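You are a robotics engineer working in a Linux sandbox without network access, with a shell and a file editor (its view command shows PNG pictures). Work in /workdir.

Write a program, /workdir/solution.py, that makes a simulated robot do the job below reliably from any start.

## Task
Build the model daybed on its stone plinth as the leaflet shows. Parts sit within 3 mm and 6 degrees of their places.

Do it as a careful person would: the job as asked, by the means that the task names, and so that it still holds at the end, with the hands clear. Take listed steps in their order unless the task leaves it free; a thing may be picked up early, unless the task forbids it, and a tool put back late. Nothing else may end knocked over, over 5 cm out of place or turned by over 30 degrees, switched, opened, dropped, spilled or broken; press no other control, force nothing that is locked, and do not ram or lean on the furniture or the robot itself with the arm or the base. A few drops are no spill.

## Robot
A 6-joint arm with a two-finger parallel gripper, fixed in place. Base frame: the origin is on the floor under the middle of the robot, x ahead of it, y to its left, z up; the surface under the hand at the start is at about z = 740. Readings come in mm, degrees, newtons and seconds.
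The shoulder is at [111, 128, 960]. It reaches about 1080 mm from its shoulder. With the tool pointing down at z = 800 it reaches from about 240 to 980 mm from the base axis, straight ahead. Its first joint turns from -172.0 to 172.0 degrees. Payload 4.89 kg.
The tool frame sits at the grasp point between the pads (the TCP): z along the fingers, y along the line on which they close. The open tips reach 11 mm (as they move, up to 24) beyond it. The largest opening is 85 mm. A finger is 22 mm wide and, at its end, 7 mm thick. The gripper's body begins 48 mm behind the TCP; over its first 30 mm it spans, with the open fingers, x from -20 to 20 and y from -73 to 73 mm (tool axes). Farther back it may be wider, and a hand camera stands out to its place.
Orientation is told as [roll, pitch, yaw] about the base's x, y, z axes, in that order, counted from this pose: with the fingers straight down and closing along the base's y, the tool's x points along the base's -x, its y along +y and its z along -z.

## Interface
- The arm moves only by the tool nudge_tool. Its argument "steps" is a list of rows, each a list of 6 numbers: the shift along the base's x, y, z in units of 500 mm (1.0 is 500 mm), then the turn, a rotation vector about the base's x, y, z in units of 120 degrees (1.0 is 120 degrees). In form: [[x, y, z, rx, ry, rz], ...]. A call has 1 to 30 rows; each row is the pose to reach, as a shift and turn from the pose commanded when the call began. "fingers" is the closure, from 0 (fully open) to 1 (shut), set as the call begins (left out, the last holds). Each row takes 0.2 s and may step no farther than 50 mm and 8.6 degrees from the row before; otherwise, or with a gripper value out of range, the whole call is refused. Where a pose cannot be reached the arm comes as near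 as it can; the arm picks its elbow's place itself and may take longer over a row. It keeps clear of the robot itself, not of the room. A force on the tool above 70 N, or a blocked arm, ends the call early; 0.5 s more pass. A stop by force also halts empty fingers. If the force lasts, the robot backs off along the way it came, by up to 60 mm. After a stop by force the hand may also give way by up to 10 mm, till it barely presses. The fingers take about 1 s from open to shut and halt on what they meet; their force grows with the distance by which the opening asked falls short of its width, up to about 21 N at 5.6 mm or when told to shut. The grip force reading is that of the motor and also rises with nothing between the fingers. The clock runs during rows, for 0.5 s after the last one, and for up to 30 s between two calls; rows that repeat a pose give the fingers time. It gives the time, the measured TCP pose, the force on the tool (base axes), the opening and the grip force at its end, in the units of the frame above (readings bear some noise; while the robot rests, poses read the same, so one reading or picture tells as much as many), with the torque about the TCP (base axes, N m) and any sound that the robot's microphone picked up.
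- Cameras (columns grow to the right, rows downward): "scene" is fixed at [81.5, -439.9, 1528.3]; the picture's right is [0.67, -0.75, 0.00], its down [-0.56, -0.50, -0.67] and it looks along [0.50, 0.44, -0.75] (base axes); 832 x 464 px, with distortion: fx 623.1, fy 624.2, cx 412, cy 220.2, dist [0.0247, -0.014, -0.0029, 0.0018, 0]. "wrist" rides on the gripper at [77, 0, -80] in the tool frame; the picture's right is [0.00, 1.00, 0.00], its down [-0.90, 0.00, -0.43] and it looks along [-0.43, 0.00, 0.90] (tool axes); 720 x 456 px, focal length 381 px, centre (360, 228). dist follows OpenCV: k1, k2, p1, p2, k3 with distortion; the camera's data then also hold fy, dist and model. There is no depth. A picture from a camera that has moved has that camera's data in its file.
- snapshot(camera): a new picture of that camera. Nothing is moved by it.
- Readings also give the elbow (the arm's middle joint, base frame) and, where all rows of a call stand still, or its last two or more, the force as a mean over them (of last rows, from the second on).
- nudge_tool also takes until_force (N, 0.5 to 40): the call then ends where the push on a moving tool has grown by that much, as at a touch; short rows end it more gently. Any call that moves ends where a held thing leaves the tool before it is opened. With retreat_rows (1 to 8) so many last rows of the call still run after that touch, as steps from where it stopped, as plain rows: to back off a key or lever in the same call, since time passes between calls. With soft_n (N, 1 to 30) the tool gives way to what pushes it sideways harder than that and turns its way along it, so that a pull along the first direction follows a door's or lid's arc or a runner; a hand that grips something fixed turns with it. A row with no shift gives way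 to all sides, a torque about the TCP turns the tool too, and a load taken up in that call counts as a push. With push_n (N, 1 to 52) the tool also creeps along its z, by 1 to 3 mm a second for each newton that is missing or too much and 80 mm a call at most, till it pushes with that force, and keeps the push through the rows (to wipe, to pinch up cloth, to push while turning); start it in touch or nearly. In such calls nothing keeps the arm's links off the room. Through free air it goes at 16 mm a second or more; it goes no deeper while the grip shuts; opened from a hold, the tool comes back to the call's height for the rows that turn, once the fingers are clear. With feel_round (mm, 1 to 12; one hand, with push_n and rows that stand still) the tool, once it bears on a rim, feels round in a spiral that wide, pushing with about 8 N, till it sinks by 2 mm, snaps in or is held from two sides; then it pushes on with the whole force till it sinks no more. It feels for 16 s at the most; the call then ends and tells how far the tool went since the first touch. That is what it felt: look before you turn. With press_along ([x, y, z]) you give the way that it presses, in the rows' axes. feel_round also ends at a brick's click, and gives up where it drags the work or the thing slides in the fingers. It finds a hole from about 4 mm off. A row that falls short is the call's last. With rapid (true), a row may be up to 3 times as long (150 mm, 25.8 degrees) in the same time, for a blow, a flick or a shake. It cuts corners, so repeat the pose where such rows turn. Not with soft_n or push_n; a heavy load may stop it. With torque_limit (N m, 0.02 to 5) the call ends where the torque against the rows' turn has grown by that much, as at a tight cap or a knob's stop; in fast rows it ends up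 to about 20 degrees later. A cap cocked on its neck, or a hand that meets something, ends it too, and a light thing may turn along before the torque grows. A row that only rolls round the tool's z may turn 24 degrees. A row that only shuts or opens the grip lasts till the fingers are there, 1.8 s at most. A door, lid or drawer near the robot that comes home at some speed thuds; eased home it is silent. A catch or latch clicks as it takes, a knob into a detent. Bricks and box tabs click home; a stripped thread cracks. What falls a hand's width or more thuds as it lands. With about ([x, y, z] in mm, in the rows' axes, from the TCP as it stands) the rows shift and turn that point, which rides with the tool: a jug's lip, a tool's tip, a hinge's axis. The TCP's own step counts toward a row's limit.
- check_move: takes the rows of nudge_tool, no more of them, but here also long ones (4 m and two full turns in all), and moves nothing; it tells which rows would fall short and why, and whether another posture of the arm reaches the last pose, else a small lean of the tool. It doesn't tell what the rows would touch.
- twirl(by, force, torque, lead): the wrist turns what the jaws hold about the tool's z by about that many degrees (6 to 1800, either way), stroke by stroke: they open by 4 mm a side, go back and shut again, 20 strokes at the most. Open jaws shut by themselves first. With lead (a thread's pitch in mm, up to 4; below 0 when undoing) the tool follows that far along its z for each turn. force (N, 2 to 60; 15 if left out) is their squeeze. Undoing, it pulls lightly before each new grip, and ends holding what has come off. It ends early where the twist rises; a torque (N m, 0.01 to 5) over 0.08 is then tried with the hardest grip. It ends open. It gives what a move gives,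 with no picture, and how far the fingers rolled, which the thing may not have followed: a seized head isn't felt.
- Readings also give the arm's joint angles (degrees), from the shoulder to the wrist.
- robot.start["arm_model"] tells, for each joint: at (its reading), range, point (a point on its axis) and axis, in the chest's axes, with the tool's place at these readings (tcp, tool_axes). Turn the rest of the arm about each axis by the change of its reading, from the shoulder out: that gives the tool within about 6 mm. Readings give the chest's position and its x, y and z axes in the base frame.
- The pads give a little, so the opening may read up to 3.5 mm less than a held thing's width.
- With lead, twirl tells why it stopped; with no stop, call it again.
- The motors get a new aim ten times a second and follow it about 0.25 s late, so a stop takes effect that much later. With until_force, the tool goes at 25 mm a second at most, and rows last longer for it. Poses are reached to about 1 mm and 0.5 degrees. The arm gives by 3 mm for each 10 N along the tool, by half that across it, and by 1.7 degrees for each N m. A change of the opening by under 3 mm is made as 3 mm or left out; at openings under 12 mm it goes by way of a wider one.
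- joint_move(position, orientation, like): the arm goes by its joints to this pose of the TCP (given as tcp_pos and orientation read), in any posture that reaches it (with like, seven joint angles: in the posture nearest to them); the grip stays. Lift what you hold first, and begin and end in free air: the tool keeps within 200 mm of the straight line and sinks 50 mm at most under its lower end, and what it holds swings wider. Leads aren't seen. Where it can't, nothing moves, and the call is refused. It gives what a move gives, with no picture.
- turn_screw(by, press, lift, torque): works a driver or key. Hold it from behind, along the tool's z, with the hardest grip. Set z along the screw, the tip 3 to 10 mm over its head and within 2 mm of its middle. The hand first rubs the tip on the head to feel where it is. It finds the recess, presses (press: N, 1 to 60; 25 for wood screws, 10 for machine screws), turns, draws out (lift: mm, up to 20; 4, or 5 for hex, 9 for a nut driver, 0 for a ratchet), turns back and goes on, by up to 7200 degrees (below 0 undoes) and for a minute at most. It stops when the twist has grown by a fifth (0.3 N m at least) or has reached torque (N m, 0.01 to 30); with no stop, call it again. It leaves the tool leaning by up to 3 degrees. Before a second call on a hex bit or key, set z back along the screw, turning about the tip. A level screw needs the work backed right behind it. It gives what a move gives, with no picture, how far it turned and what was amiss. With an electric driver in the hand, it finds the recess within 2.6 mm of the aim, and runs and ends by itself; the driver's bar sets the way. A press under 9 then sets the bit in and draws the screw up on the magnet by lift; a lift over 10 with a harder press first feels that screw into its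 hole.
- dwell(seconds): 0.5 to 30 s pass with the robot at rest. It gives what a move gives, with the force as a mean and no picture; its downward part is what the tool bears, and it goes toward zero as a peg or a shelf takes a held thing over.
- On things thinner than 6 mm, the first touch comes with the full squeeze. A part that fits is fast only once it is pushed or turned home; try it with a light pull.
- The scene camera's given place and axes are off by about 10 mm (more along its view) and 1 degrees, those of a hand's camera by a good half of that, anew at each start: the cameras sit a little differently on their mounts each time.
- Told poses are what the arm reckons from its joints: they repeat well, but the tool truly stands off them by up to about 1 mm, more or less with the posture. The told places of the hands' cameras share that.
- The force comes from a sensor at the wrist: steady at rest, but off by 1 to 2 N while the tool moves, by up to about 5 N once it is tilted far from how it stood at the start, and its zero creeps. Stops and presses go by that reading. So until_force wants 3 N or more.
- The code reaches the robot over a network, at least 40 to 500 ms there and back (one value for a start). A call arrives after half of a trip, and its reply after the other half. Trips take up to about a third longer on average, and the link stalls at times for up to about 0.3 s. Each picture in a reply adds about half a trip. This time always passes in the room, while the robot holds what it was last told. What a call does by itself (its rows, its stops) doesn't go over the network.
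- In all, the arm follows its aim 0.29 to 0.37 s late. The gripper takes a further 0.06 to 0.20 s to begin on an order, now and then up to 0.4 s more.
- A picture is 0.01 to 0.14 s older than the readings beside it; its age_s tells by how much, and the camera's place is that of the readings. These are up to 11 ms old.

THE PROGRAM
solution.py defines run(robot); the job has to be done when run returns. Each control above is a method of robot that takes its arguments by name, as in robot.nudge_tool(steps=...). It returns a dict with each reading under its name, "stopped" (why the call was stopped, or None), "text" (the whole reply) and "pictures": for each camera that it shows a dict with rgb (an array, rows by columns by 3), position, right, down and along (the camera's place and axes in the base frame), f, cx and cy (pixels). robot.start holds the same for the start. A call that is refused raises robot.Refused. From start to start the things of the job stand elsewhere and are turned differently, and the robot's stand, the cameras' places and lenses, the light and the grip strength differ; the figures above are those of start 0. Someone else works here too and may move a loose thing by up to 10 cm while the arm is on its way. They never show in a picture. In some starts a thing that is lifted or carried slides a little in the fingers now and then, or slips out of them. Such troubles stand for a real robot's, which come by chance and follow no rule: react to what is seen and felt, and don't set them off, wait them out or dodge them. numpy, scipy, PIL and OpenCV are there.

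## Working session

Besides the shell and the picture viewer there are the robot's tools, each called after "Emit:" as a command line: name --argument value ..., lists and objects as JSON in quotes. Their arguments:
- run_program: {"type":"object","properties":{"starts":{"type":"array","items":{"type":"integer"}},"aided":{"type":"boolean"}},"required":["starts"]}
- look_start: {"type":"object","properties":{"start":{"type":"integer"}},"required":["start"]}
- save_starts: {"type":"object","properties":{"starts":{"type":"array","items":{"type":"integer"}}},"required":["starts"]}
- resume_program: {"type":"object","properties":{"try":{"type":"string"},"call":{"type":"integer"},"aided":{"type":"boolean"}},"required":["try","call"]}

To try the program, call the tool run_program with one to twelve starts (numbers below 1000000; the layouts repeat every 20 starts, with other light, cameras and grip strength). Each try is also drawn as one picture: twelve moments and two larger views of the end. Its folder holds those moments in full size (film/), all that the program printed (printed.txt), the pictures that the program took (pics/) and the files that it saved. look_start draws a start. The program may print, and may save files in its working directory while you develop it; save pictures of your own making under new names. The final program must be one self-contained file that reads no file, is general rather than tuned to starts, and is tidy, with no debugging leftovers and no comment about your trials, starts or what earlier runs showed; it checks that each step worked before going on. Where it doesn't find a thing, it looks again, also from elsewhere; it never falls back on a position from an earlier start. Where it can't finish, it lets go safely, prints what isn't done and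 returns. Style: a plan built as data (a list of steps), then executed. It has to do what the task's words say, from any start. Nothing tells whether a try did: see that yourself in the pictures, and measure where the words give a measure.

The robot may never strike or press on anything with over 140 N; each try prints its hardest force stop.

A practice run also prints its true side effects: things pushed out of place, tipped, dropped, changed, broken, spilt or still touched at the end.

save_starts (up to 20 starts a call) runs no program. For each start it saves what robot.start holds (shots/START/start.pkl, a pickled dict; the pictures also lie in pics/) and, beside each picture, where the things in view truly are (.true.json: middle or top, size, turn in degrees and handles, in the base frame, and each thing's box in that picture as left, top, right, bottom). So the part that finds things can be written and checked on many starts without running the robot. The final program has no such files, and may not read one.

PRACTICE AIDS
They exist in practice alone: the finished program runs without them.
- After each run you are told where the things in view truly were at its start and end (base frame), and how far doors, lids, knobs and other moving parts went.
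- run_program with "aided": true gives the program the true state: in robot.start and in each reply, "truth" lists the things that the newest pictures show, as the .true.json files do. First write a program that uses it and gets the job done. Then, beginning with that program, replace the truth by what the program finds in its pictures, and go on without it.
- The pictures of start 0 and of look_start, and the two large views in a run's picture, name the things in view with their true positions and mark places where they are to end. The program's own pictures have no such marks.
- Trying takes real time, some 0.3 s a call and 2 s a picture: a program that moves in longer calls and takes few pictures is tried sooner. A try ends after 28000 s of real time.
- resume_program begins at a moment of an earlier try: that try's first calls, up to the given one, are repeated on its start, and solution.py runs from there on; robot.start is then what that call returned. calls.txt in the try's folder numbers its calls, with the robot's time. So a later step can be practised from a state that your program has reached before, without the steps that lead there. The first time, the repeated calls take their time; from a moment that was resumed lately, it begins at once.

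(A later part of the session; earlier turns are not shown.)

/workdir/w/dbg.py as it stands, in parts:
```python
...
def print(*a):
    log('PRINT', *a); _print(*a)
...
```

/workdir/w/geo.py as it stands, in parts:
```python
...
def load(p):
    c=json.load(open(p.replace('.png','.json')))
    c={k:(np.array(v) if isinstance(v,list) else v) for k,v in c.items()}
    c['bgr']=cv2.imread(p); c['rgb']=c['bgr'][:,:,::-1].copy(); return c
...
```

```bash
cd /workdir; ls shots; ls shots/11 shots/11/pics 2>/dev/null; python3 - <<'E'
import json,glob
for s in sorted(glob.glob('/workdir/shots/*'),key=lambda s:int(s.split('/')[-1])):
    for f in glob.glob(s+'/**/*scene*.true.json',recursive=True):
        d=json.load(open(f)); d=d['things'] if isinstance(d,dict) else d
        print(s.split('/')[-1],[(t['centre'],t['yaw']) for t in d if 'plinth' in t['name']], [(t['centre'],t['yaw']) for t in d if 'backrest' in t['name']])
E
```

```text
0
1
10
11
12
13
14
15
16
17
18
19
2
3
4
5
6
7
8
9
shots/11:
pics
start.pkl

shots/11/pics:
000_scene.json
000_scene.png
000_scene.true.json
000_wrist.json
000_wrist.png
000_wrist.true.json
0 [([574.0, 81.0, 748.0], -91.0)] [([805.0, 83.0, 764.0], -90.0)]
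1 [([596.0, 139.0, 748.0], 26.0)] [([955.0, 183.0, 764.0], -90.0)]
2 [([578.0, 191.0, 748.0], -89.0)] [([805.0, 183.0, 764.0], -90.0)]
3 [([626.0, 185.0, 748.0], -92.0)] [([855.0, 183.0, 764.0], -90.0)]
4 [([576.0, 97.0, 748.0], -91.0)] [([805.0, 83.0, 764.0], -90.0)]
5 [([681.0, -12.0, 748.0], -90.0)] [([905.0, -17.0, 764.0], -90.0)]
6 [([675.0, 146.0, 748.0], -92.0)] [([905.0, 133.0, 764.0], -90.0)]
7 [([508.0, -461.0, 748.0], -135.0)] [([663.0, -617.0, 764.0], -135.0)]
8 [([525.0, 137.0, 748.0], 130.0)] [([905.0, 133.0, 764.0], -90.0)]
9 [([685.0, 33.0, 748.0], -90.0)] [([905.0, 33.0, 764.0], -90.0)]
10 [([518.0, 143.0, 748.0], 178.0)] [([805.0, 83.0, 764.0], -90.0)]
11 [([663.0, 35.0, 748.0], 17.0)] [([955.0, 33.0, 764.0], -90.0)]
12 [([646.0, 180.0, 748.0], -91.0)] [([855.0, 183.0, 764.0], -90.0)]
13 [([440.0, -386.0, 748.0], -2.0)] [([663.0, -617.0, 764.0], -135.0)]
14 [([633.0, 52.0, 748.0], -90.0)] [([855.0, 33.0, 764.0], -90.0)]
15 [([612.0, 182.0, 748.0], -175.0)] [([905.0, 183.0, 764.0], -90.0)]
16 [([572.0, 163.0, 748.0], -92.0)] [([805.0, 183.0, 764.0], -90.0)]
17 [([733.0, 28.0, 748.0], -88.0)] [([955.0, 33.0, 764.0], -90.0)]
18 [([467.0, -364.0, 748.0], -64.0)] [([663.0, -617.0, 764.0], -135.0)]
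19 [([628.0, 35.0, 748.0], -90.0)] [([855.0, 33.0, 764.0], -90.0)]
```

Emit:
look_start --start 8

```text
t: 0.0
tcp_pos: [534.2, -312.1, 1064.3]
orientation: [0.0, 0.0, 0.0]
force: [0.0, 0.0, 0.0]
wrist_torque: [0.0, 0.0, 0.0]
finger_gap: 85.1
gripper_force: 0.1
joint angles: [-47.0, 9.0, 0.0, 91.8, 100.8, 90.0, -47.0]
elbow: [109.9, -43.9, 1380.1]
chest position: [-0.1, 0.0, 959.9]
chest axes: [[1.0, 0.0, 0.0], [0.0, 1.0, 0.0], [0.0, 0.0, 1.0]]
pictures: runs/025_start8/pics/000_scene.png, runs/025_start8/pics/000_wrist.png
```

```bash
cd /workdir && python3 - <<'E'
import cv2,glob,numpy as np
ims=[]
for r in ('024_start2','024_start6','024_start8','024_start11'):
    fs=sorted(glob.glob(f'runs/{r}/pics/*wrist.png'))
    ims.append(np.hstack([cv2.imread(fs[i]) for i in (4,6)]))
cv2.imwrite('w/a.png',np.vstack(ims))
E
```

```text
(no output)
```

View /workdir/w/a.png

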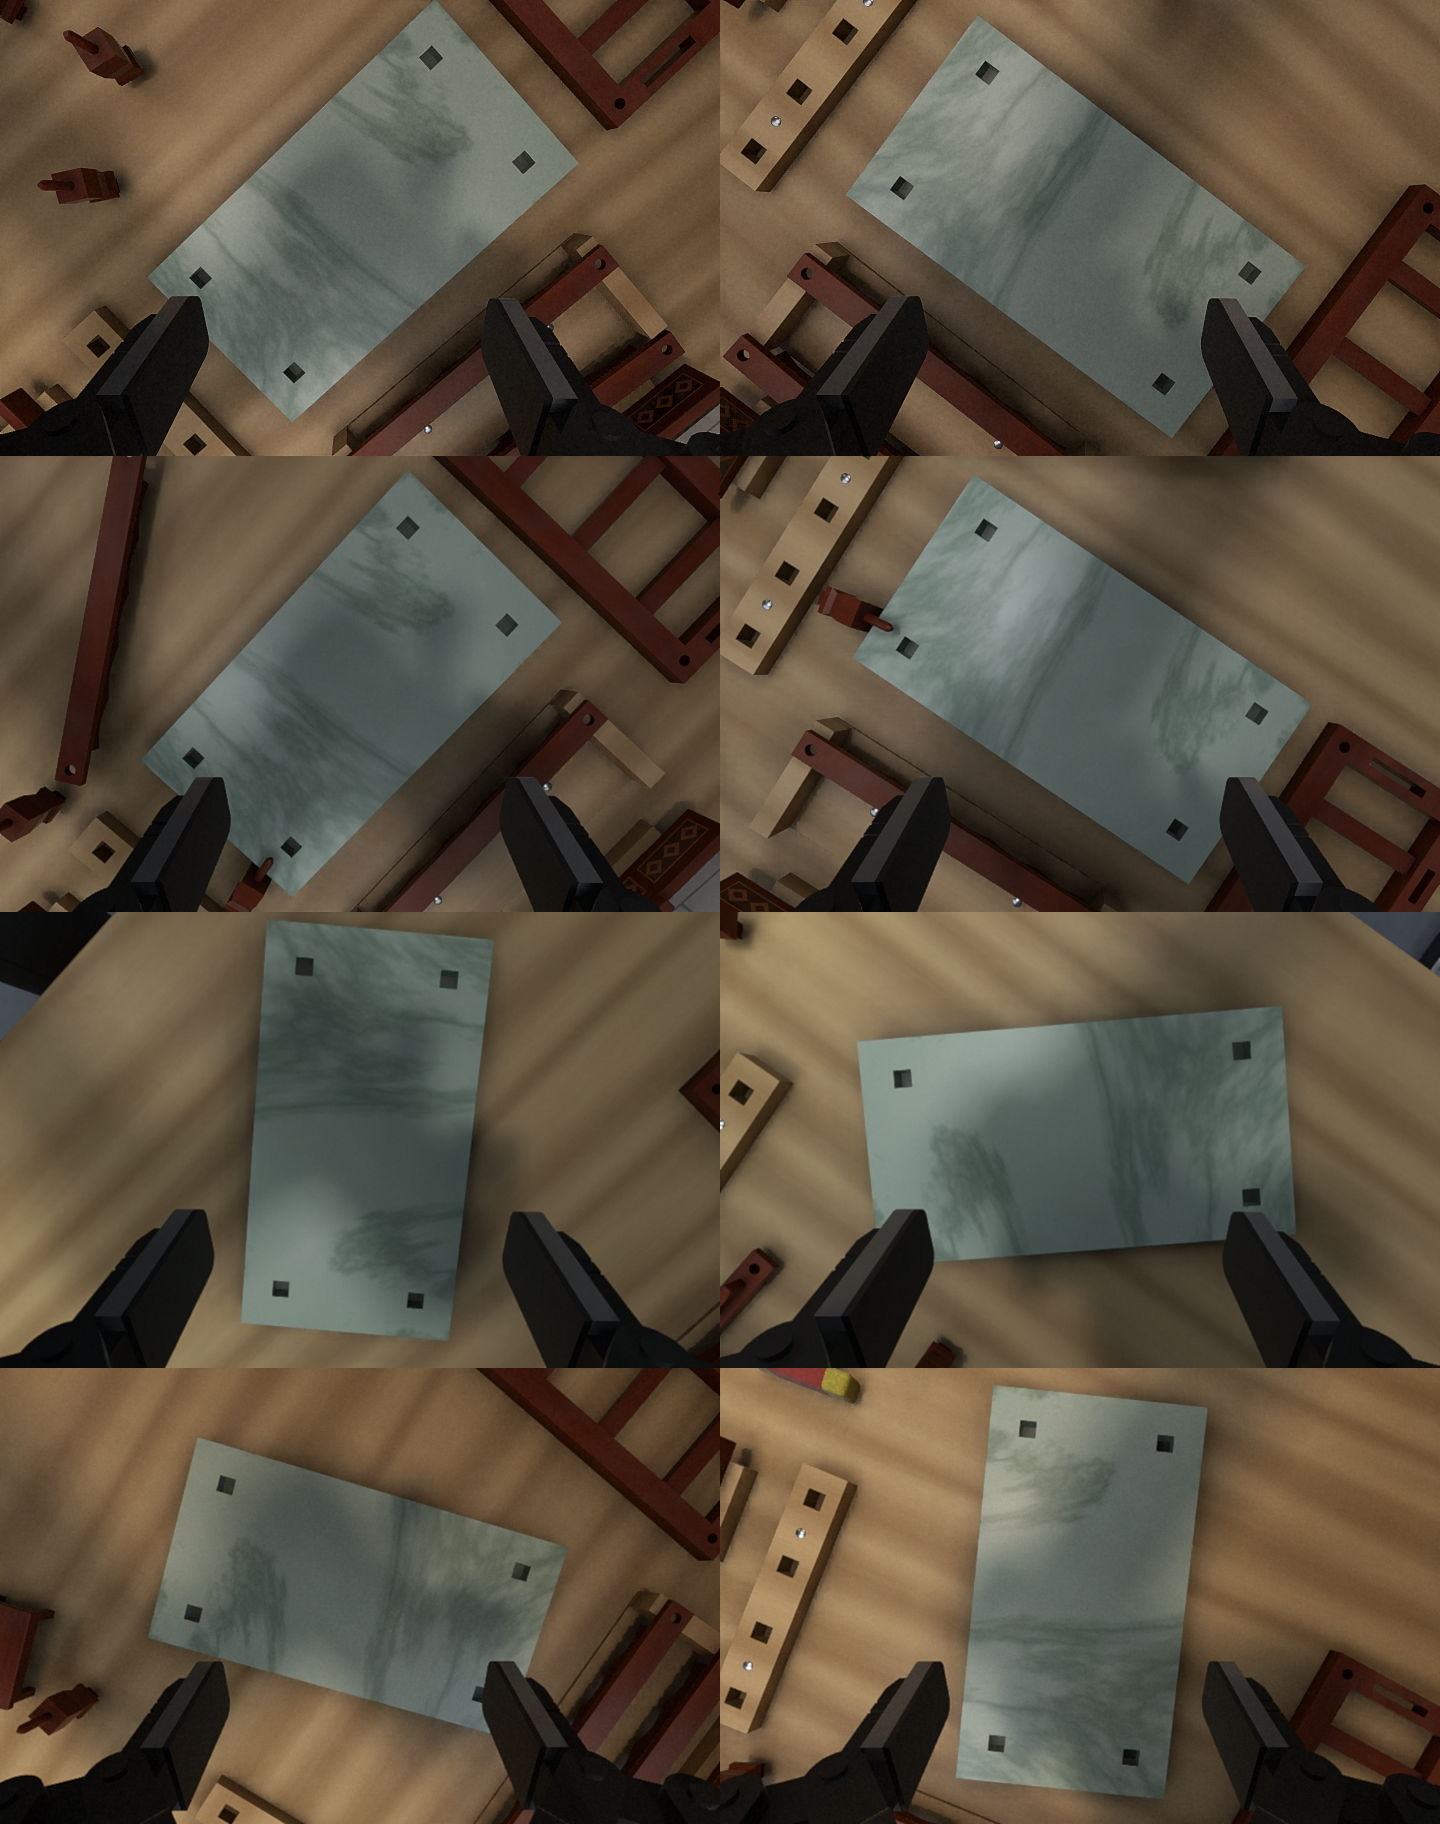

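View /workdir/runs/005_start0/pics/005_wrist.png

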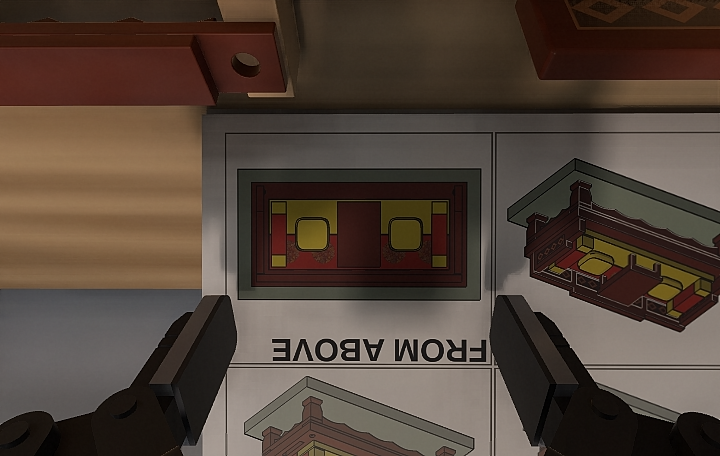

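```bash
cd /workdir && ls runs/005_start0/pics; cat src/d_vision.py
```

```text
000_scene.json
000_scene.png
000_wrist.json
000_wrist.png
005_wrist.json
005_wrist.png
008_wrist.json
008_wrist.png
012_wrist.json
012_wrist.png
015_wrist.json
015_wrist.png
019_wrist.json
019_wrist.png
022_wrist.json
022_wrist.png
026_wrist.json
026_wrist.png
029_wrist.json
029_wrist.png
033_wrist.json
033_wrist.png
036_wrist.json
036_wrist.png
040_wrist.json
040_wrist.png
045_wrist.json
045_wrist.png
050_wrist.json
050_wrist.png
055_wrist.json
055_wrist.png
060_wrist.json
060_wrist.png
065_wrist.json
065_wrist.png
070_wrist.json
070_wrist.png
075_wrist.json
075_wrist.png
080_wrist.json
080_wrist.png
085_wrist.json
085_wrist.png
090_wrist.json
090_wrist.png
# ---------------------------------------------------------------- the hand's shape

def tip_reach(gap):
    """How far the finger tips stand beyond the TCP at an opening."""
    return np.sqrt(57.5 ** 2 - (gap / 2 - 5.5) ** 2) - 33.0


@functools.cache
def finger_pieces(gap):
    h, e = gap / 2, tip_reach(gap)
    knuckle = (np.interp(gap, (0, 25, 55, 85), (48, 57, 58, 59.5)),
               np.interp(gap, (0, 25, 55, 85), (-61.5, -66.6, -75, -84)))

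    def link(side, a, b, radius, half):
        ends = [p for end in (a, b) for p in circle(radius, *end, sides=6)]
        return Piece([(x, side * y, z) for x in both(half) for y, z in ends], PLAIN)

    pieces = []
    for side in (-1, 1):
        pieces += [box(both(11), (side * h, side * (h + 7)), (e - 38, e), colour=PLAIN),
                   box(both(9), (side * (h + 7), side * (h + 13.5)), (e - 40, e - 5), colour=PLAIN),
                   link(side, (h + 8, e - 45), (h + 24, e - 49), 7.5, 15),
                   link(side, (h + 24, e - 49), knuckle, 7.5, 15),
                   link(side, (h + 8, e - 45), (13, -80), 7.0, 19.5)]
    return pieces


BODY = Solid([stack((oblong(22, 24), -46), (oblong(22, 44), -83), (oblong(35, 44), -96)),
              stack((circle(51), -96), (circle(51), -290)),
              box((60, 106), both(21), (-116, -70)), box((-56, 70), both(18), (-122, -78))])


@functools.cache
def hand_skin(gap, spacing=2.0):
    """Points on the hand in the tool frame, closest at the finger tips."""
    pieces = finger_pieces(gap)
    tips, links = pieces[:2] + pieces[5:7], pieces[2:5] + pieces[7:]
    return np.vstack([Solid(tips).skin(spacing), Solid(links).skin(spacing + 4),
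                      BODY.skin(spacing + 8)]).astype(np.float32)


# ---------------------------------------------------------------- pictures

MOUNT = pose((77, 0, -80), turn(Z, 90) @ turn(X, -25.46))


def chroma(rgb):
    smooth = cv2.GaussianBlur(rgb.astype(np.float32), (0, 0), 0.8) + 4
    log = np.log(smooth)
    return log[..., 0] - log[..., 1], log[..., 1] - log[..., 2], smooth[..., 0]


def table_chroma(rgb):
    """The table's tint in a picture: it stands for the camera's colour cast."""
    a, b, red = chroma(rgb)
    like = (a > 0.08) & (a < 0.42) & (b > 0.18) & (b < 0.5) & (b > 0.85 * a) & (red > 60)
    return (np.median(a[like]), np.median(b[like])) if like.sum() > 2000 else (0.22, 0.32)


def ramp(value, low, high):
    return np.clip((value - low) / (high - low), 0, 1)


class Camera:
    """What is known of the hand camera: its true seat relative to the told one, and its tint."""

    def __init__(self, tint):
        self.seat, self.tint = np.eye(4), tint


class View:
    """A picture with its place, sorted into the colours of the kit."""

    def __init__(self, picture, camera, gap):
        axes = np.array([picture['right'], picture['down'], picture['along']]).T
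        self.told = pose(picture['position'], Rotation.from_matrix(axes).as_matrix())
        self.camera, self.gap, self.rgb = camera, gap, picture['rgb']
        self.f = picture['f']
        self.centre = np.array([picture['cx'], picture['cy']]) - 0.5
        self.size = np.array(self.rgb.shape[1::-1])
        self.smooth = cv2.GaussianBlur(self.rgb.astype(np.float32), (0, 0), 0.6)
        a, b, red = chroma(self.rgb)
        a, b = a - camera.tint[0], b - camera.tint[1]
        self.colours = cv2.merge([
            ramp(a - 0.6 * b, 0.09, 0.2) * ramp(a, -0.02, 0.05),
            ramp(0.6 * b - a, 0.14, 0.24) * ramp(b, 0.08, 0.16),
            ramp(-a, 0.12, 0.18) * ramp(0.6 * b - a, 0.02, 0.06) * ramp(-b, 0, 0.1) * ramp(red, 25, 40),
            ramp(-a, 0.06, 0.11) * ramp(-b, 0.14, 0.2)])
        self.mask_hand()

    @property
    def place(self):
        return self.told @ self.camera.seat

    @property
    def tool(self):
        return self.told @ inverse(MOUNT)

    def project(self, points):
        T = self.place
        local = (points - T[:3, 3]) @ T[:3, :3]
        depth = np.maximum(local[:, 2], 1.0)
        return local[:, :2] / depth[:, None] * self.f + self.centre, local[:, 2]

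    def blot(self, image, pieces, T, margin):
        """Zeroes the image where the pieces show, and a margin (px) around."""
        for piece in pieces:
            uv, depth = self.project(carry(T, piece.corners))
            if depth.min() > 5:
                outline = cv2.convexHull(np.round(np.clip(uv, -3000, 3000) * 8).astype(np.int32))
                cv2.fillConvexPoly(image, outline, 0, shift=3)
                cv2.polylines(image, [outline], True, 0, 2 * margin, shift=3)

    def mask_hand(self):
        free = np.pad(np.ones(self.size[::-1] - 6, np.uint8), 3)
        self.blot(free, finger_pieces(round(self.gap)), self.tool, 5)
        self.free = free > 0

    def shows(self, uv):
        u, v = np.clip(np.round(uv), 0, self.size - 1).astype(int).T
        return self.free[v, u]


# ---------------------------------------------------------------- fitting models to pictures

CHANNEL = np.array([0, 0, 1, 2, -1])


@dataclass
class Edges:
    """The edge samples of a solid that a view shows; the normals of an outline point outward."""
    points: np.ndarray
    uv: np.ndarray
    normal: np.ndarray
    outline: np.ndarray
    rim: np.ndarray
    channel: np.ndarray


def seen_edges(solid, T, view, others=(), pitch=2.5):
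    eye = view.place[:3, 3]
    local_eye = carry(inverse(T), eye)
    points, tangents, rounded, rims = solid.edge_samples()
    stride = max(1, int(pitch * np.linalg.norm(local_eye - solid.middle) / view.f / solid.spacing))
    index = np.arange(0, len(points), stride)
    uv, depth = view.project(carry(T, points[index]))
    index = index[view.shows(uv) & (depth > 20)]
    across = np.cross(tangents[index], unit(local_eye - points[index]))
    index = index[np.linalg.norm(across, axis=1) > 0.3]
    if len(index) < 4:
        return None
    index = index[~solid.hits(points[index], local_eye).any(0)]
    for other, place in others:
        if len(index):
            back = inverse(place)
            index = index[~other.hits(carry(back @ T, points[index]), carry(back, eye)).any(0)]
    if len(index) < 4:
        return None
    p = points[index]
    across = unit(np.cross(tangents[index], local_eye - p))
    ahead, behind = (solid.hits(p + s * across, local_eye, through=True) for s in (0.25, -0.25))
    outline = (ahead.any(0) != behind.any(0)) & ~rims[index]
    across[ahead.any(0) & outline] *= -1
    channel = CHANNEL[solid.colours[(ahead | behind).argmax(0)]]
    world = carry(T, p)
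    uv = view.project(world)[0]
    run = unit(view.project(carry(T, p + 0.2 * tangents[index]))[0] - uv)
    normal = np.c_[-run[:, 1], run[:, 0]]
    normal *= np.sign(((view.project(carry(T, p + 0.2 * across))[0] - uv) * normal).sum(1))[:, None]
    keep = outline | ~rounded[index]
    return Edges(world[keep], uv[keep], normal[keep], outline[keep], rims[index][keep], channel[keep])


def profiles(image, edges, steps):
    grid = (edges.uv[:, None] + steps[None, :, None] * edges.normal[:, None]).astype(np.float32)
    return cv2.remap(image, grid[..., 0], grid[..., 1], cv2.INTER_LINEAR,
                     borderMode=cv2.BORDER_REPLICATE)


def match_edges(edges, view, reach):
    """How far along its normal each sample finds an edge in the picture, and how clear that is."""
    pace = 0.5 if reach < 6 else 1.0
    pad = int(2 / pace)
    n = int(np.ceil(reach / pace))
    steps = np.arange(-n - pad, n + pad + 1) * pace
    rows = np.arange(len(edges.uv))
    shade = profiles(view.smooth, edges, steps)
    k = int(1 / pace)
    change = np.linalg.norm(shade[:, 2 * k:] - shade[:, :-2 * k], axis=2)
    change = change[:, pad - k - 1:change.shape[1] - (pad - k - 1)]
    level = np.linalg.norm(shade[:, 2 * pad:] + shade[:, :-2 * pad], axis=2) / 2
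    before, here, after = change[:, :-2], change[:, 1:-1], change[:, 2:]
    contrast = here / (level + 40)
    clear = (here >= before) * (here > after) * ramp(contrast, 0.03, 0.14)
    own = profiles(view.colours, edges, steps)[rows, :, np.maximum(edges.channel, 0)]
    inside, outside = own[:, :-2 * pad], own[:, 2 * pad:]
    coloured = (edges.outline & (edges.channel >= 0))[:, None]
    if reach < 6:
        clear *= np.where(coloured, (0.25 + 0.75 * inside) * (1 - 0.5 * outside), 0.6)
    else:
        clear *= np.where(coloured, inside * (1 - outside), 0.3 * edges.rim[:, None])
    steps = steps[pad:-pad]
    best = (clear * (1 + contrast) * np.exp(-(steps / reach) ** 2)).argmax(1)
    a, b, c = before[rows, best], here[rows, best], after[rows, best]
    found = steps[best] + pace * np.clip(0.5 * (a - c) / np.minimum(a - 2 * b + c, -1e-6), -0.5, 0.5)
    return found, clear[rows, best] * view.shows(edges.uv + found[:, None] * edges.normal)


def pull(edges, view):
    """How each sample's place along its normal changes as its point moves (px per mm)."""
    T = view.place
    local = (edges.points - T[:3, 3]) @ T[:3, :3]
    scaled = edges.normal * view.f / local[:, 2:]
    return np.c_[scaled, -(scaled * local[:, :2]).sum(1) / local[:, 2]] @ T[:3, :3].T


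def solve(J, found, weight, scale, prior, wanted):
    """A robust least-squares step; the prior pulls it toward the wanted one."""
    step = np.zeros(J.shape[1])
    for width in (2.0, 1.4, 1.0, 1.0):
        w = weight / (1 + ((found - J @ step) / (width * scale)) ** 2) ** 2
        information = (J * w[:, None]).T @ J
        step = np.linalg.solve(information + prior, J.T @ (w * found) + prior @ wanted)
    return step, information


def stiffness(shift, angle):
    """The prior for spreads along (mm) and about (degrees) the three axes."""
    return np.diag(1 / np.r_[np.ones(3) * shift, np.radians(np.ones(3) * angle)] ** 2)


FREE, UNTILTED = stiffness(15, 20), stiffness(15, (0.01, 0.01, 20))
SLIDING = stiffness((15, 15, 0.3), (0.01, 0.01, 10))
SEATED = stiffness((4, 4, 1), (1, 1, 5))
COARSE, FINE = (10, 8, 6, 4, 3), (4, 3, 2, 2)


def alone(solid):
    return [(solid, np.eye(4))]


def group_edges(group, T, view, others, pitch=2.5):
    """The edges that a view shows of solids that are fixed to one another."""
    placed = [(solid, T @ local) for solid, local in group]
    found = [seen_edges(*member, view, [*others, *(m for m in placed if m is not member)], pitch)
             for member in placed]
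    found = [vars(edges).values() for edges in found if edges is not None and len(edges.uv)]
    return Edges(*map(np.concatenate, zip(*found))) if found else None


def fit(group, T, views, prior, reaches, others=()):
    """Moves a group of solids till their edges lie on those in the views."""
    anchor = T
    for reach in reaches:
        rows = []
        for view in views:
            edges = group_edges(group, T, view, others, max(2.5, 0.6 * reach))
            if edges is not None:
                g = pull(edges, view)
                found, clear = match_edges(edges, view, reach)
                rows.append((np.c_[g, np.cross(edges.points - T[:3, 3], g)], found,
                             clear * min(1, 60 / len(clear))))
        if not rows:
            break
        J, found, weight = (np.concatenate(column) for column in zip(*rows))
        step, _ = solve(J, found, weight * 3 / reach, 0.45 * reach, prior, step_between(T, anchor))
        T = stepped(T, step)
    return T


def likeness(group, T, views, others=()):
    """How well the views bear out a pose: near 1 if its outline is found all round."""
    found, total = 0.0, 1e-6
    for view in views:
        edges = group_edges(group, T, view, others)
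        if edges is not None:
            offset, clear = match_edges(edges, view, 2)
            clear = clear * ramp(-np.abs(offset), -2.0, -0.6)
            outer = edges.outline & (edges.channel >= 0)
            found += clear[outer].sum() + 0.5 * (clear[~outer] / 0.6 - 0.4).sum()
            total += outer.sum() + 0.15 * (~outer).sum()
    return found / total


def refit(group, poses, views, prior, others=()):
    """The likeliest pose near some given ones, and its likeness; a fit near the first one is favoured."""
    tried = [fit(group, poses[0], views, prior, FINE, others)]
    tried += [fit(group, T, views, prior, COARSE + FINE, others) for T in poses]
    scores = np.array([likeness(group, T, views, others) for T in tried])
    best = np.argmax(scores + 0.03 * (np.arange(len(tried)) == 0))
    return tried[best], scores[best]


def calibrate(camera, views, plinth, reaches):
    """Fits the camera's seat and the plinth's pose together. Returns that pose and the misfit (px)."""
    prior = np.diag(np.r_[np.diag(stiffness(30, (0.3, 0.3, 30))), np.diag(stiffness(10, 2))])
    for reach in reaches:
        rows = []
        for view in views:
            edges = seen_edges(PLINTH, plinth, view)
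            if edges is not None:
                C, g = view.place, pull(edges, view)
                own, local = g @ C[:3, :3], carry(inverse(C), edges.points)
                J = np.c_[g, np.cross(edges.points - plinth[:3, 3], g), -own, -np.cross(local, own)]
                rows.append((J, *match_edges(edges, view, reach)))
        J, found, weight = (np.concatenate(column) for column in zip(*rows))
        step, _ = solve(J, found, weight * 2 / reach ** 2, 0.45 * reach, prior, np.zeros(12))
        plinth = stepped(plinth, step[:6])
        camera.seat = camera.seat @ pose(step[6:9], rotation(step[9:]))
        for view in views:
            view.mask_hand()
    return plinth, np.sqrt(np.average((found - J @ step) ** 2, weights=weight + 1e-9))
```

```bash
cd /workdir && sed -n 1,60p w/rv.py; cat src/f_find.py
```

```text
exec(open('/workdir/w/dev.py').read())
class Run:
    def __init__(s,name):
        s.dir='/workdir/runs/'+name; s.S={}
        f=open(s.dir+'/state.pkl','rb')
        while True:
            try: d=pickle.load(f); s.S[d['n']]=d
            except Exception: break
        s.pics=sorted(glob.glob(s.dir+'/pics/*_wrist.png'),key=lambda p:int(os.path.basename(p).split('_')[0]))
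        s.cam=Camera(s.S[1]['tint']); s.cam.seat=s.S[max(s.S)]['seat']
    def view(s,n):
        d=s.S[n]; off=len(s.pics)-len(s.S)
        return mkview(dict(told=d['told'],gap=d['gap'],rgb=cv2.imread(s.pics[n-1+max(off,0)])[:,:,::-1].copy()),s.cam)
    def things(s,n): return [Thing(KINDS[k],T,None if b is None else PLAN[b]) for k,T,b in s.S[n]['things']]
    def room(s,n):
        d=s.S[n]; r=Room(d['plinth']); r.bench=S=d['bench']; r.things=s.things(n)
        r.holders=[(h,S) for h in HOLDERS]; r.clutter=[(WALLS,S),(OTHER_KIT,S),(LEAFLET,S@pose((-50,50,0)))]
        return r
    def img(s,n,draw=True,crop=None,k=1):
        v=s.view(n); d=s.S[n]; im=cv2.resize(gam(v.rgb[:,:,::-1]),None,fx=k,fy=k,interpolation=cv2.INTER_CUBIC)
        items=[t.placed for t in s.things(n)]+([(PLINTH,d['plinth'])] if d['plinth'] is not None else [])
        if d['held']:
            nm,H=d['held'][:2]; T=v.tool@H
            c=[i for i,t in enumerate(s.things(n)) if t.kind.name==nm and not t.built]
            items=[(KINDS[nm].solid,T)]+[it for i,it in enumerate(items) if not(i in c and np.linalg.norm(it[1][:3,3]-T[:3,3])<30)]
        for i,it in enumerate(items if draw else []):
            e=seen_edges(*it,v,[o for o in items if o is not it],4/k)
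            if e is not None:
                for p in e.uv: cv2.circle(im,tuple(int(round(((a+.5)*k-.5)*16)) for a in p),12,(255,255,0) if d['held'] and i==0 else (0,255,0),-1,cv2.LINE_AA,4)
        if crop: im=im[crop[1]*k:crop[3]*k,crop[0]*k:crop[2]*k].copy()
        cv2.putText(im,'#%d'%n,(3,14),0,.5,(255,255,255))
        return im
if __name__=='__main__':
    import argparse
    a=argparse.ArgumentParser(); a.add_argument('run'); a.add_argument('n',type=int,nargs='+'); a.add_argument('-c',type=int,nargs=4); a.add_argument('-k',type=int,default=1); a.add_argument('-w',type=int,default=2); a.add_argument('-p',action='store_true')
    a=a.parse_args(); R=Run(a.run)
    montage([R.img(n,not a.p,a.c,a.k) for n in a.n],a.w)
# ---------------------------------------------------------------- finding things

# Grades of a pose's likeness, and of what edges alone tell of a part on the model.
SURE, LIKELY, FAINT = 0.7, 0.45, 0.25
TRACED, HINTED = 0.48, 0.32
rating = operator.itemgetter(1)


class Grid:
    """Square cells over a patch of the table."""

    def __init__(self, low, high, cell):
        self.low, self.cell = np.array(low[:2], float), cell
        self.shape = tuple(np.ceil((np.array(high[:2]) - self.low) / cell).astype(int)[::-1] + 1)

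    def cells(self, points):
        """Rows and columns of points; those outside go to the border."""
        return tuple(np.clip((points[..., i] - self.low[i]) / self.cell + 0.5, 0, self.shape[1 - i] - 1)
                     .astype(np.intp) for i in (1, 0))

    def points(self, rows, columns, z=TABLE):
        return np.stack(np.broadcast_arrays(self.low[0] + columns * self.cell,
                                            self.low[1] + rows * self.cell, z), axis=-1)

    def warp(self, view, image, z):
        """What a view shows at each cell, were it at this height."""
        T = inverse(view.place)
        K = np.array([[view.f, 0, view.centre[0]], [0, view.f, view.centre[1]], [0, 0, 1]])
        H = K @ np.c_[T[:3, :2] * self.cell, carry(T, np.r_[self.low, z])]
        return cv2.warpPerspective(image, H, self.shape[::-1], flags=cv2.INTER_LINEAR | cv2.WARP_INVERSE_MAP)

    def relief(self, solids):
        """The height of the solids' tops in each cell."""
        heights = np.full(self.shape, TABLE, np.float32)
        for solid, T in solids:
            for piece in solid.pieces:
                corners = carry(T, piece.corners)
                (r0, r1), (c0, c1) = self.cells(np.array([corners.min(0), corners.max(0)]))
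                normals = piece.normals @ T[:3, :3].T
                offsets = piece.offsets + normals @ T[:3, 3] + 0.4 * self.cell * np.hypot(*normals[:, :2].T)
                up = np.where(np.abs(normals[:, 2]) < 1e-4, 1e-4, normals[:, 2])
                z = (offsets - self.points(*np.mgrid[r0:r1 + 1, c0:c1 + 1], 0) @ normals.T) / up
                top = np.minimum(z[..., up > 0].min(-1), corners[:, 2].max())
                patch = heights[r0:r1 + 1, c0:c1 + 1]
                np.maximum(patch, np.where(top >= z[..., up < 0].max(-1), top, TABLE), out=patch)
        return heights


def around(centre, radius, cell):
    return Grid(centre[:2] - radius, centre[:2] + radius, cell)


def disc(radius):
    """A round kernel; the radius is in cells."""
    n = int(radius)
    return (np.hypot(*np.mgrid[-n:n + 1, -n:n + 1]) <= radius + 0.3).astype(np.uint8)


class Relief:
    """The heights of what stands on a patch of the table."""

    def __init__(self, grid, solids):
        self.grid, self.layers = grid, {0: grid.relief(solids)}

    def layer(self, margin):
        if margin not in self.layers:
            self.layers[margin] = cv2.dilate(self.layers[0], disc(margin / self.grid.cell))
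        return self.layers[margin]

    def over(self, points, margin):
        """How high points are over all that stands within a margin of them."""
        return points[..., 2] - self.layer(margin)[self.grid.cells(points)]

    def headroom(self, poses, points, margin):
        """The least such height, for a body of points at each of some poses."""
        poses = np.asarray(poses, np.float32)
        return self.over(points @ poses[:, :3, :3].transpose(0, 2, 1) + poses[:, None, :3, 3], margin).min(1)

    def tightness(self, T, points):
        """The cost of bringing a body straight down to a pose; infinite if it would touch."""
        world = carry(T, points)
        return next((cost for margin, cost in ((6, 0), (3, 0.4), (1.2, 1.2))
                     if self.over(world, margin).min() > 1.0), np.inf)


def spot_plinth(view):
    """The pose of the largest patch of stone in a view, and whether it has the plinth's size."""
    grid = Grid((-200, -900), (1000, 700), 2.5)
    stone = grid.warp(view, view.colours[..., 2] * view.free, TABLE + 14) > 0.5
    stone = cv2.morphologyEx(stone.astype(np.uint8), cv2.MORPH_OPEN, np.ones((5, 5), np.uint8))
    count, labels, stats, _ = cv2.connectedComponentsWithStats(stone)
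    found = []
    for label in range(1, count):
        points = grid.points(*np.nonzero(labels == label))[:, :2].astype(np.float32)
        (x, y), size, angle = cv2.minAreaRect(points)
        share = stats[label, cv2.CC_STAT_AREA] * grid.cell ** 2 / (260 * 140)
        if share > 0.15 and max(size) < 310 and min(size) < 190 and 250 < np.hypot(x, y) < 950:
            whole = abs(max(size) - 262) < 22 and abs(min(size) - 142) < 18
            found.append((share, pose((x, y, TABLE), turn(Z, angle + 90 * (size[1] > size[0]))), whole))
    return max(found, key=lambda f: f[0])[1:] if found else (None, False)


class Hull:
    """Where a set of views shows red or yellow that no known thing accounts for."""

    def __init__(self, views, known):
        self.views = views
        self.images = [np.dstack([v.colours[..., :2], v.free]) * v.free[..., None] for v in views]
        for solid, T in known:
            self.explain(solid, T)

    def explain(self, solid, T):
        for view, image in zip(self.views, self.images):
            view.blot(image, solid.pieces, T, 2)

    def slice(self, grid, z, fewest=2):
        """Red and yellow at a height: near 1 where all views agree."""
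        total = sum(grid.warp(view, image, z) for view, image in zip(self.views, self.images))
        return (total[..., :2] / np.maximum(total[..., 2:], fewest - 0.1)) ** 3


def outline_kernels(solid, R, cell):
    """For each colour, a kernel that answers to the solid's outline as seen from above."""
    grid = around(np.zeros(2), cell * np.ceil((solid.radius + 10) / cell), cell / 2)
    T = resting(solid, R, (0, 0))
    channels = CHANNEL[solid.colours]
    masks = {c: grid.relief([(Solid([p for p, k in zip(solid.pieces, channels) if k == c]), T)]) > TABLE + 1
             for c in set(channels)}
    whole = np.any(list(masks.values()), axis=0).astype(np.uint8)
    ring = cv2.dilate(whole, disc(7 / grid.cell)) - cv2.dilate(whole, disc(1.5 / grid.cell))
    return {c: np.float32(mask / whole.sum() - 0.7 * ring / ring.sum()) for c, mask in masks.items()}


def guesses(kind, hull, grid, allowed):
    """Rough poses of a kind's parts, the likeliest first, grouped by the place that they account for."""
    solid, peaks = kind.solid, []
    for R in kind.rests:
        z = TABLE + min(0.7 * np.ptp(solid.corners @ R[2]), 30)
        colours = np.maximum(hull.slice(grid, z), hull.slice(grid, z + 9)) * allowed[..., None]
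        kernels = outline_kernels(solid, R, grid.cell)
        size = len(next(iter(kernels.values())))
        reach = np.hypot(*np.ptp(solid.corners @ R[:2].T, axis=0)) / 2
        yaws = np.linspace(0, 180, int(np.pi * reach / 5) + 1, endpoint=False)
        best, best_yaw = np.zeros(grid.shape, np.float32), np.zeros(grid.shape)
        for yaw in yaws:
            M = cv2.getRotationMatrix2D((size // 2,) * 2, -yaw, 1)
            score = 0
            for channel, kernel in kernels.items():
                kernel = cv2.blur(cv2.warpAffine(kernel, M, (size, size)), (2, 2))[::2, ::2] * 4
                score = score + cv2.filter2D(colours[..., channel], -1, kernel, borderType=cv2.BORDER_CONSTANT)
            best_yaw[score > best] = yaw
            best = np.maximum(best, score)
        for row, column in np.argwhere((best > 0.25) & (best >= cv2.dilate(best, disc(4)))):
            peaks.append((best[row, column], grid.points(row, column), best_yaw[row, column], R))
    groups = []
    for score, place, yaw, R in sorted(peaks, key=lambda peak: -peak[0]):
        group = next((g for g in groups if np.linalg.norm(g[1] - place) < 18), None)
        if group is None:
            groups.append(group := (score, place, []))
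        for T in (resting(solid, turn(Z, yaw + flip) @ R, place) for flip in (0, 180)):
            if score > 0.6 * group[0] and not any(same_pose(kind, T, other, 14, 12) for other in group[2]):
                group[2].append(T)
    return [poses for _, _, poses in groups]


def same_pose(kind, A, B, distance, angle):
    middle = pose(kind.solid.middle)
    return any(np.all(np.less(apart(A @ middle, twin @ middle), (distance, angle))) for twin in kind.twins(B))


def best_views(solid, T, views, count=5):
    """Views that show a solid well, from directions as different as may be."""
    points = carry(T, solid.corners)
    middle = carry(T, solid.middle)
    rated = []
    for view in views:
        sight = view.place[:3, 3] - middle
        shown = view.shows(view.project(points)[0]).mean()
        if shown > 0.3:
            rated.append((shown ** 2 / np.linalg.norm(sight), unit(sight), view))
    chosen = []
    while rated and len(chosen) < count:
        chosen.append(max(rated, key=lambda r: r[0] * min([0.6] + [np.linalg.norm(r[1] - c[1]) for c in chosen])))
        rated = [r for r in rated if r is not chosen[-1]]
    return [view for _, _, view in chosen]


def near_by(solid, T, solids, reach=50):
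    """Those of the solids that come near one."""
    points = carry(T, solid.skin(10.0))
    return [(other, place) for other, place in solids
            if other.distance(carry(inverse(place), points)).min() < reach]


@functools.cache
def filling(solid):
    """Points spread through a solid."""
    points = np.mgrid[tuple(map(slice, solid.low + 1.5, solid.high, [3] * 3))].reshape(3, -1).T
    points = points[solid.distance(points) < 0]
    return points[np.random.default_rng(0).permutation(len(points))[:400]]


def overlap(solid, T, solids):
    """The share of a solid that would be inside others."""
    points = carry(T, filling(solid))
    return sum((other.distance(carry(inverse(place), points)) < -1).mean() for other, place in solids)


def oddness(solid, T, solids):
    """What counts against a pose: that it is sunk in the table or in other things, or hangs in the air."""
    points = carry(T, solid.skin(4.0))
    over_table = points[:, 2].min() - TABLE
    gap = min([over_table] + [other.distance(carry(inverse(place), points)).min() for other, place in solids])
    return 0.4 * ramp(-over_table, 2.5, 8) + 0.4 * ramp(overlap(solid, T, solids), 0.15, 0.3) + 0.15 * ramp(gap, 3, 8)


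def tumbles(kind, T, solids):
    """Poses in which a part lies on what is under it, about where a pose has it, rolled round its length."""
    solid, place = kind.solid, carry(T, kind.solid.middle)
    relief = Relief(around(place, solid.radius + 10, 2.0), solids)
    lying = turn(Y, 90 * solid.lengthwise[2])
    for flipped, roll in itertools.product(kind.flips(T), range(0, 360, 20)):
        lain = resting(solid, turn(Z, bearing(flipped[:3, :3] @ solid.lengthwise)) @ turn(X, roll) @ lying, place)
        yield shifted(lain, -np.percentile(relief.over(carry(lain, solid.skin(4.0)), 0), 2) * Z)


def pin_down(kind, poses, views, solids, thorough=False):
    """The best of some rough poses after fitting, and its likeness. Its tilt is kept if that will do."""
    solid = kind.solid
    views, others = best_views(solid, poses[0], views), near_by(solid, poses[0], solids)
    if len(views) < 2:
        return poses[0], 0.0

    def rated(T, prior, reaches):
        T = fit(alone(solid), T, views, prior, reaches, others)
        doubt = 0.04 * (prior is FREE) + kind.soft * np.interp(slope(T[:3, 2]), (0, 3, 40, 90), (0, 0.1, 0.12, 0.3))
        return T, likeness(alone(solid), T, views, others) - doubt - oddness(solid, T, others)

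    def likeliest(starts):
        return sorted((rated(T, UNTILTED, COARSE) for T in starts), key=rating, reverse=True)

    kept = likeliest(poses)
    tried = [rated(kept[0][0], UNTILTED, (2, 2)), rated(poses[0], FREE, FINE)]
    if tried[0][1] > 0.12:
        tried += [rated(T, FREE, (8, 6) + FINE) for T, _ in kept[:3]]
    best, middle = max(tried, key=rating), pose(solid.middle)
    if thorough and 0.05 < best[1] < SURE:
        kept = likeliest([T @ pose(by * solid.lengthwise) for T, _ in kept[:4] for by in both(9)]
                         + list(tumbles(kind, best[0], others)))
        best = max(best, rated(kept[0][0], UNTILTED, FINE), *(rated(T, FREE, (8, 6) + FINE) for T, _ in kept[:6]),
                   key=rating)
        for axis, angle in itertools.product(np.eye(3), both(22)):
            if FAINT < best[1] < SURE:
                T = best[0] @ middle @ pose(R=turn(axis, angle)) @ inverse(middle)
                best = max(best, rated(T, FREE, COARSE + FINE), key=rating)
    if solid.radius > 90 and FAINT < best[1] < 0.9:
        best = max(best, *(rated(best[0] @ pose(by * solid.lengthwise), UNTILTED, (6,) + FINE)
                           for by in mirrored(8, 16, 24)), key=rating)
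    return best


def search(kind, count, hull, grid, allowed, solids):
    """Up to so many parts of a kind, as poses with their likeness."""
    found, groups = [], guesses(kind, hull, grid, allowed)[:count + 3]
    clear = 0.55 if kind.soft else SURE
    for poses in groups:
        found.append(pin_down(kind, poses, hull.views, solids))
        if DEBUG: print('   ', kind.name, len(poses), carry(found[-1][0], kind.solid.middle).round(), round(slope(found[-1][0][:3, 2])), round(found[-1][1], 2))  #DBG
        if sum(score > SURE for _, score in found) >= count:
            break
    for index in sorted(range(len(found)), key=lambda i: -found[i][1])[:count + 1]:
        if found[index][1] < clear and sum(score > clear for _, score in found) < count:
            found[index] = pin_down(kind, [found[index][0], *groups[index]], hull.views, solids, True)
            if DEBUG: print('     thorough', carry(found[index][0], kind.solid.middle).round(), round(slope(found[index][0][:3, 2])), round(found[index][1], 2))  #DBG
    chosen = []
    for T, score in sorted(found, key=rating, reverse=True):
        taken = [(kind.solid, other) for other, _ in chosen] + [s for s in solids if s[0].colours[0] != PLAIN]
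        if score > LIKELY and overlap(kind.solid, T, taken) < 0.2:
            chosen.append((T, score))
    return chosen[:count]


def stray_edges(views, known, grid, heights):
    """By direction, height and cell: how clearly (0 to 255) the views show an edge that is no known thing's."""
    fine = Grid(grid.low, grid.low + (np.array(grid.shape[::-1]) - 1) * grid.cell, grid.cell / 2)
    field = np.zeros((8, len(heights), *grid.shape), np.float32)
    for view in views:
        free, edges = view.free.astype(np.float32), group_edges(known, np.eye(4), view, (), 0.0)
        for uv, normal in zip(edges.uv, edges.normal) if edges else ():
            run = 2 * np.array([-normal[1], normal[0]])
            cv2.line(free, *(np.round(8 * (uv + s * run)).astype(int) for s in (-1, 1)), 0, 3, shift=3)
        for level, z in enumerate(heights):
            image = fine.warp(view, view.smooth, z)
            gx, gy = (cv2.Sobel(image, -1, *order, scale=0.25) for order in ((1, 0), (0, 1)))
            cosine, sine, power = ((a * b).sum(2) for a, b in ((gx - gy, gx + gy), (2 * gx, gy), (gx, gx)))
            power += (gy * gy).sum(2) + 1e-3
            clear = ramp(np.sqrt(power) / (np.linalg.norm(image, axis=2) + 40), 0.04, 0.14) * fine.warp(view, free, z)
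            for k in range(8):
                along_it = ramp(-(cosine * np.cos(k * np.pi / 4) + sine * np.sin(k * np.pi / 4)) / power, 0.65, 0.9)
                field[k, level] += cv2.dilate(np.float32(clear * along_it), np.ones((2, 2)))[::2, ::2]
    return (field * 255 / len(views)).astype(np.uint8)


def upper_edges(solid, R, count=48):
    """Points, told from its middle, and directions of those edges of a solid so turned that show from above."""
    points, tangents, rounded, _ = solid.edge_samples()
    shown = sum(~solid.hits(points, (1000 * Z + 250 * heading(a)) @ R).any(0) for a in range(45, 360, 90))
    upper = (shown >= 3) & (np.abs(tangents @ R[2]) < 0.7)
    index = np.flatnonzero(upper & ~rounded if (upper & ~rounded).sum() > count / 2 else upper)
    index = index[np.linspace(0, len(index) - 1, count).astype(int)]
    return (points[index] - solid.middle) @ R.T, tangents[index] @ R.T


def comb(kind, views, known, plinth):
    """The likeliest pose of a part that has fallen on the model, where only its edges tell, and its likeness."""
    solid, corners, cells = kind.solid, carry(plinth, PLINTH.corners), np.array([4.0, 2.0, 2.0])
    margin = np.ceil(np.array([20, solid.radius, solid.radius]) / cells).astype(int)
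    grid = Grid(corners.min(0) - solid.radius - 10, corners.max(0) + solid.radius + 10, cells[1])
    top = max(carry(T, other.corners)[:, 2].max() for other, T in known)
    heights = np.arange(TABLE, top + 45, cells[0])
    field, peaks = stray_edges(views, known, grid, heights), []
    for rest, tip in itertools.product(kind.rests, mirrored(0, 14, 28) if kind.soft else mirrored(0, 10)):
        R = turn(Y, tip) @ rest
        points, tangents = upper_edges(solid, R)
        for yaw in np.linspace(0, 360, int(np.pi * solid.radius / 2), endpoint=False):
            S = turn(Z, yaw)
            firsts = margin + np.clip(np.round((points @ S.T)[:, ::-1] / cells).astype(int), -margin, margin)
            score = np.zeros(field.shape[1:] - 2 * margin, np.uint16)
            for k, first in zip(np.round(bearing(S @ tangents.T) / 22.5).astype(int) % 8, firsts):
                score += field[k][tuple(map(slice, first, first + score.shape))]
            level, row, column = np.unravel_index(score.argmax(), score.shape) + margin
            T = pose(grid.points(row, column, heights[level]), S @ R) @ pose(-solid.middle)
            peaks.append((score.max() / len(points) / 255, T))
    tried = []
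    for score, T in sorted(peaks, key=lambda peak: -peak[0]):
        if len(tried) < 12 and not any(same_pose(kind, T, other, 5, 6) for other, _, _ in tried):
            fitted = fit(alone(solid), T, views, FREE, (5, 4) + FINE, known)
            score = (score + likeness(alone(solid), fitted, views, known)) / 2 - oddness(solid, fitted, known)
            tried.append((T, fitted, score))
            if DEBUG: print('     comb', round(score, 2), carry(T, solid.middle).round(), round(bearing(T[:3, 0])), round(slope(T[:3, 2])), round(tried[-1][2], 2))  #DBG
    return max(tried, key=lambda row: row[2])[1:]


def locate_bench(views, centre):
    """The bench's pose, by a rail that stands in its holder; None if no holders bear one out."""
    hull, grid = Hull(views, []), around(centre, 520, 3.0)
    everywhere, group = np.ones(grid.shape, bool), [(solid, np.eye(4)) for solid in HOLDERS]
    best = 0.35, None
    for name, places in RACKED.items():
        kind = KINDS[name]
        for T, _ in search(replace(kind, rests=kind.rests[:1]), kind.count + 1, hull, grid, everywhere, []):
            for place, flip in itertools.product(places, (0, 180)):
                bench = pose((*T[:2, 3], TABLE + place[2, 3]), turn(Z, bearing(T[:3, 0]) + flip)) @ inverse(place)
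                if (centre - bench[:3, 3]) @ bench[:3, 1] < -100:
                    bench = fit(group, bench, views, SLIDING, (5,) + FINE)
                    best = max(best, (likeness(group, bench, views), bench), key=lambda pair: pair[0])
                    if DEBUG: print('bench', name, bench[:3, 3].round(), round(likeness(group, bench, views), 2))  #DBG
        if best[0] > SURE:
            break
    return best[1]


def find_leaflets(views, bench):
    """The leaflets at the back of the bench, by their pale lower edges."""
    corners = carry(bench, BENCH)
    grid = Grid(corners.min(0) - 200, corners.max(0) + 200, 3.0)
    seen = sum(grid.warp(v, np.dstack([v.colours[..., 3] * v.free, v.free]), TABLE + 2) for v in views)
    pale = (seen[..., 0] + 0.05) / (seen[..., 1] + 0.1)
    edge, side = np.linspace(-204, 204, 24), np.linspace(6, 60, 8)
    inner, outer = (np.array([(x, -5 * s, 0) for x in edge]
                             + [(k * (210 + 6 * s), y, 0) for k in (-1, 1) for y in side]) for s in (-1, 1))
    found = []
    for xs in (np.arange(-200, 200, 4), np.arange(600, 850, 4)):
        places = carry(bench, np.array([(x, y, 0) for x in xs for y in np.arange(-20, 120, 4)]))
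        rated = []
        for yaw in range(-20, 21, 2):
            R = bench[:3, :3] @ turn(Z, yaw)
            score = (pale[grid.cells(places[:, None] + inner @ R.T)]
                     - pale[grid.cells(places[:, None] + outer @ R.T)]).mean(1)
            rated.append((score.max(), pose(places[score.argmax()], R)))
        score, T = max(rated, key=lambda pair: pair[0])
        if DEBUG: print('leaflet', round(score, 2), carry(inverse(bench), T[:3, 3]).round(), round(bearing((inverse(bench) @ T)[:3, 0])))  #DBG
        if score > 0.12:
            found.append((LEAFLET, T))
    return found


DEBUG = False  #DBG
```

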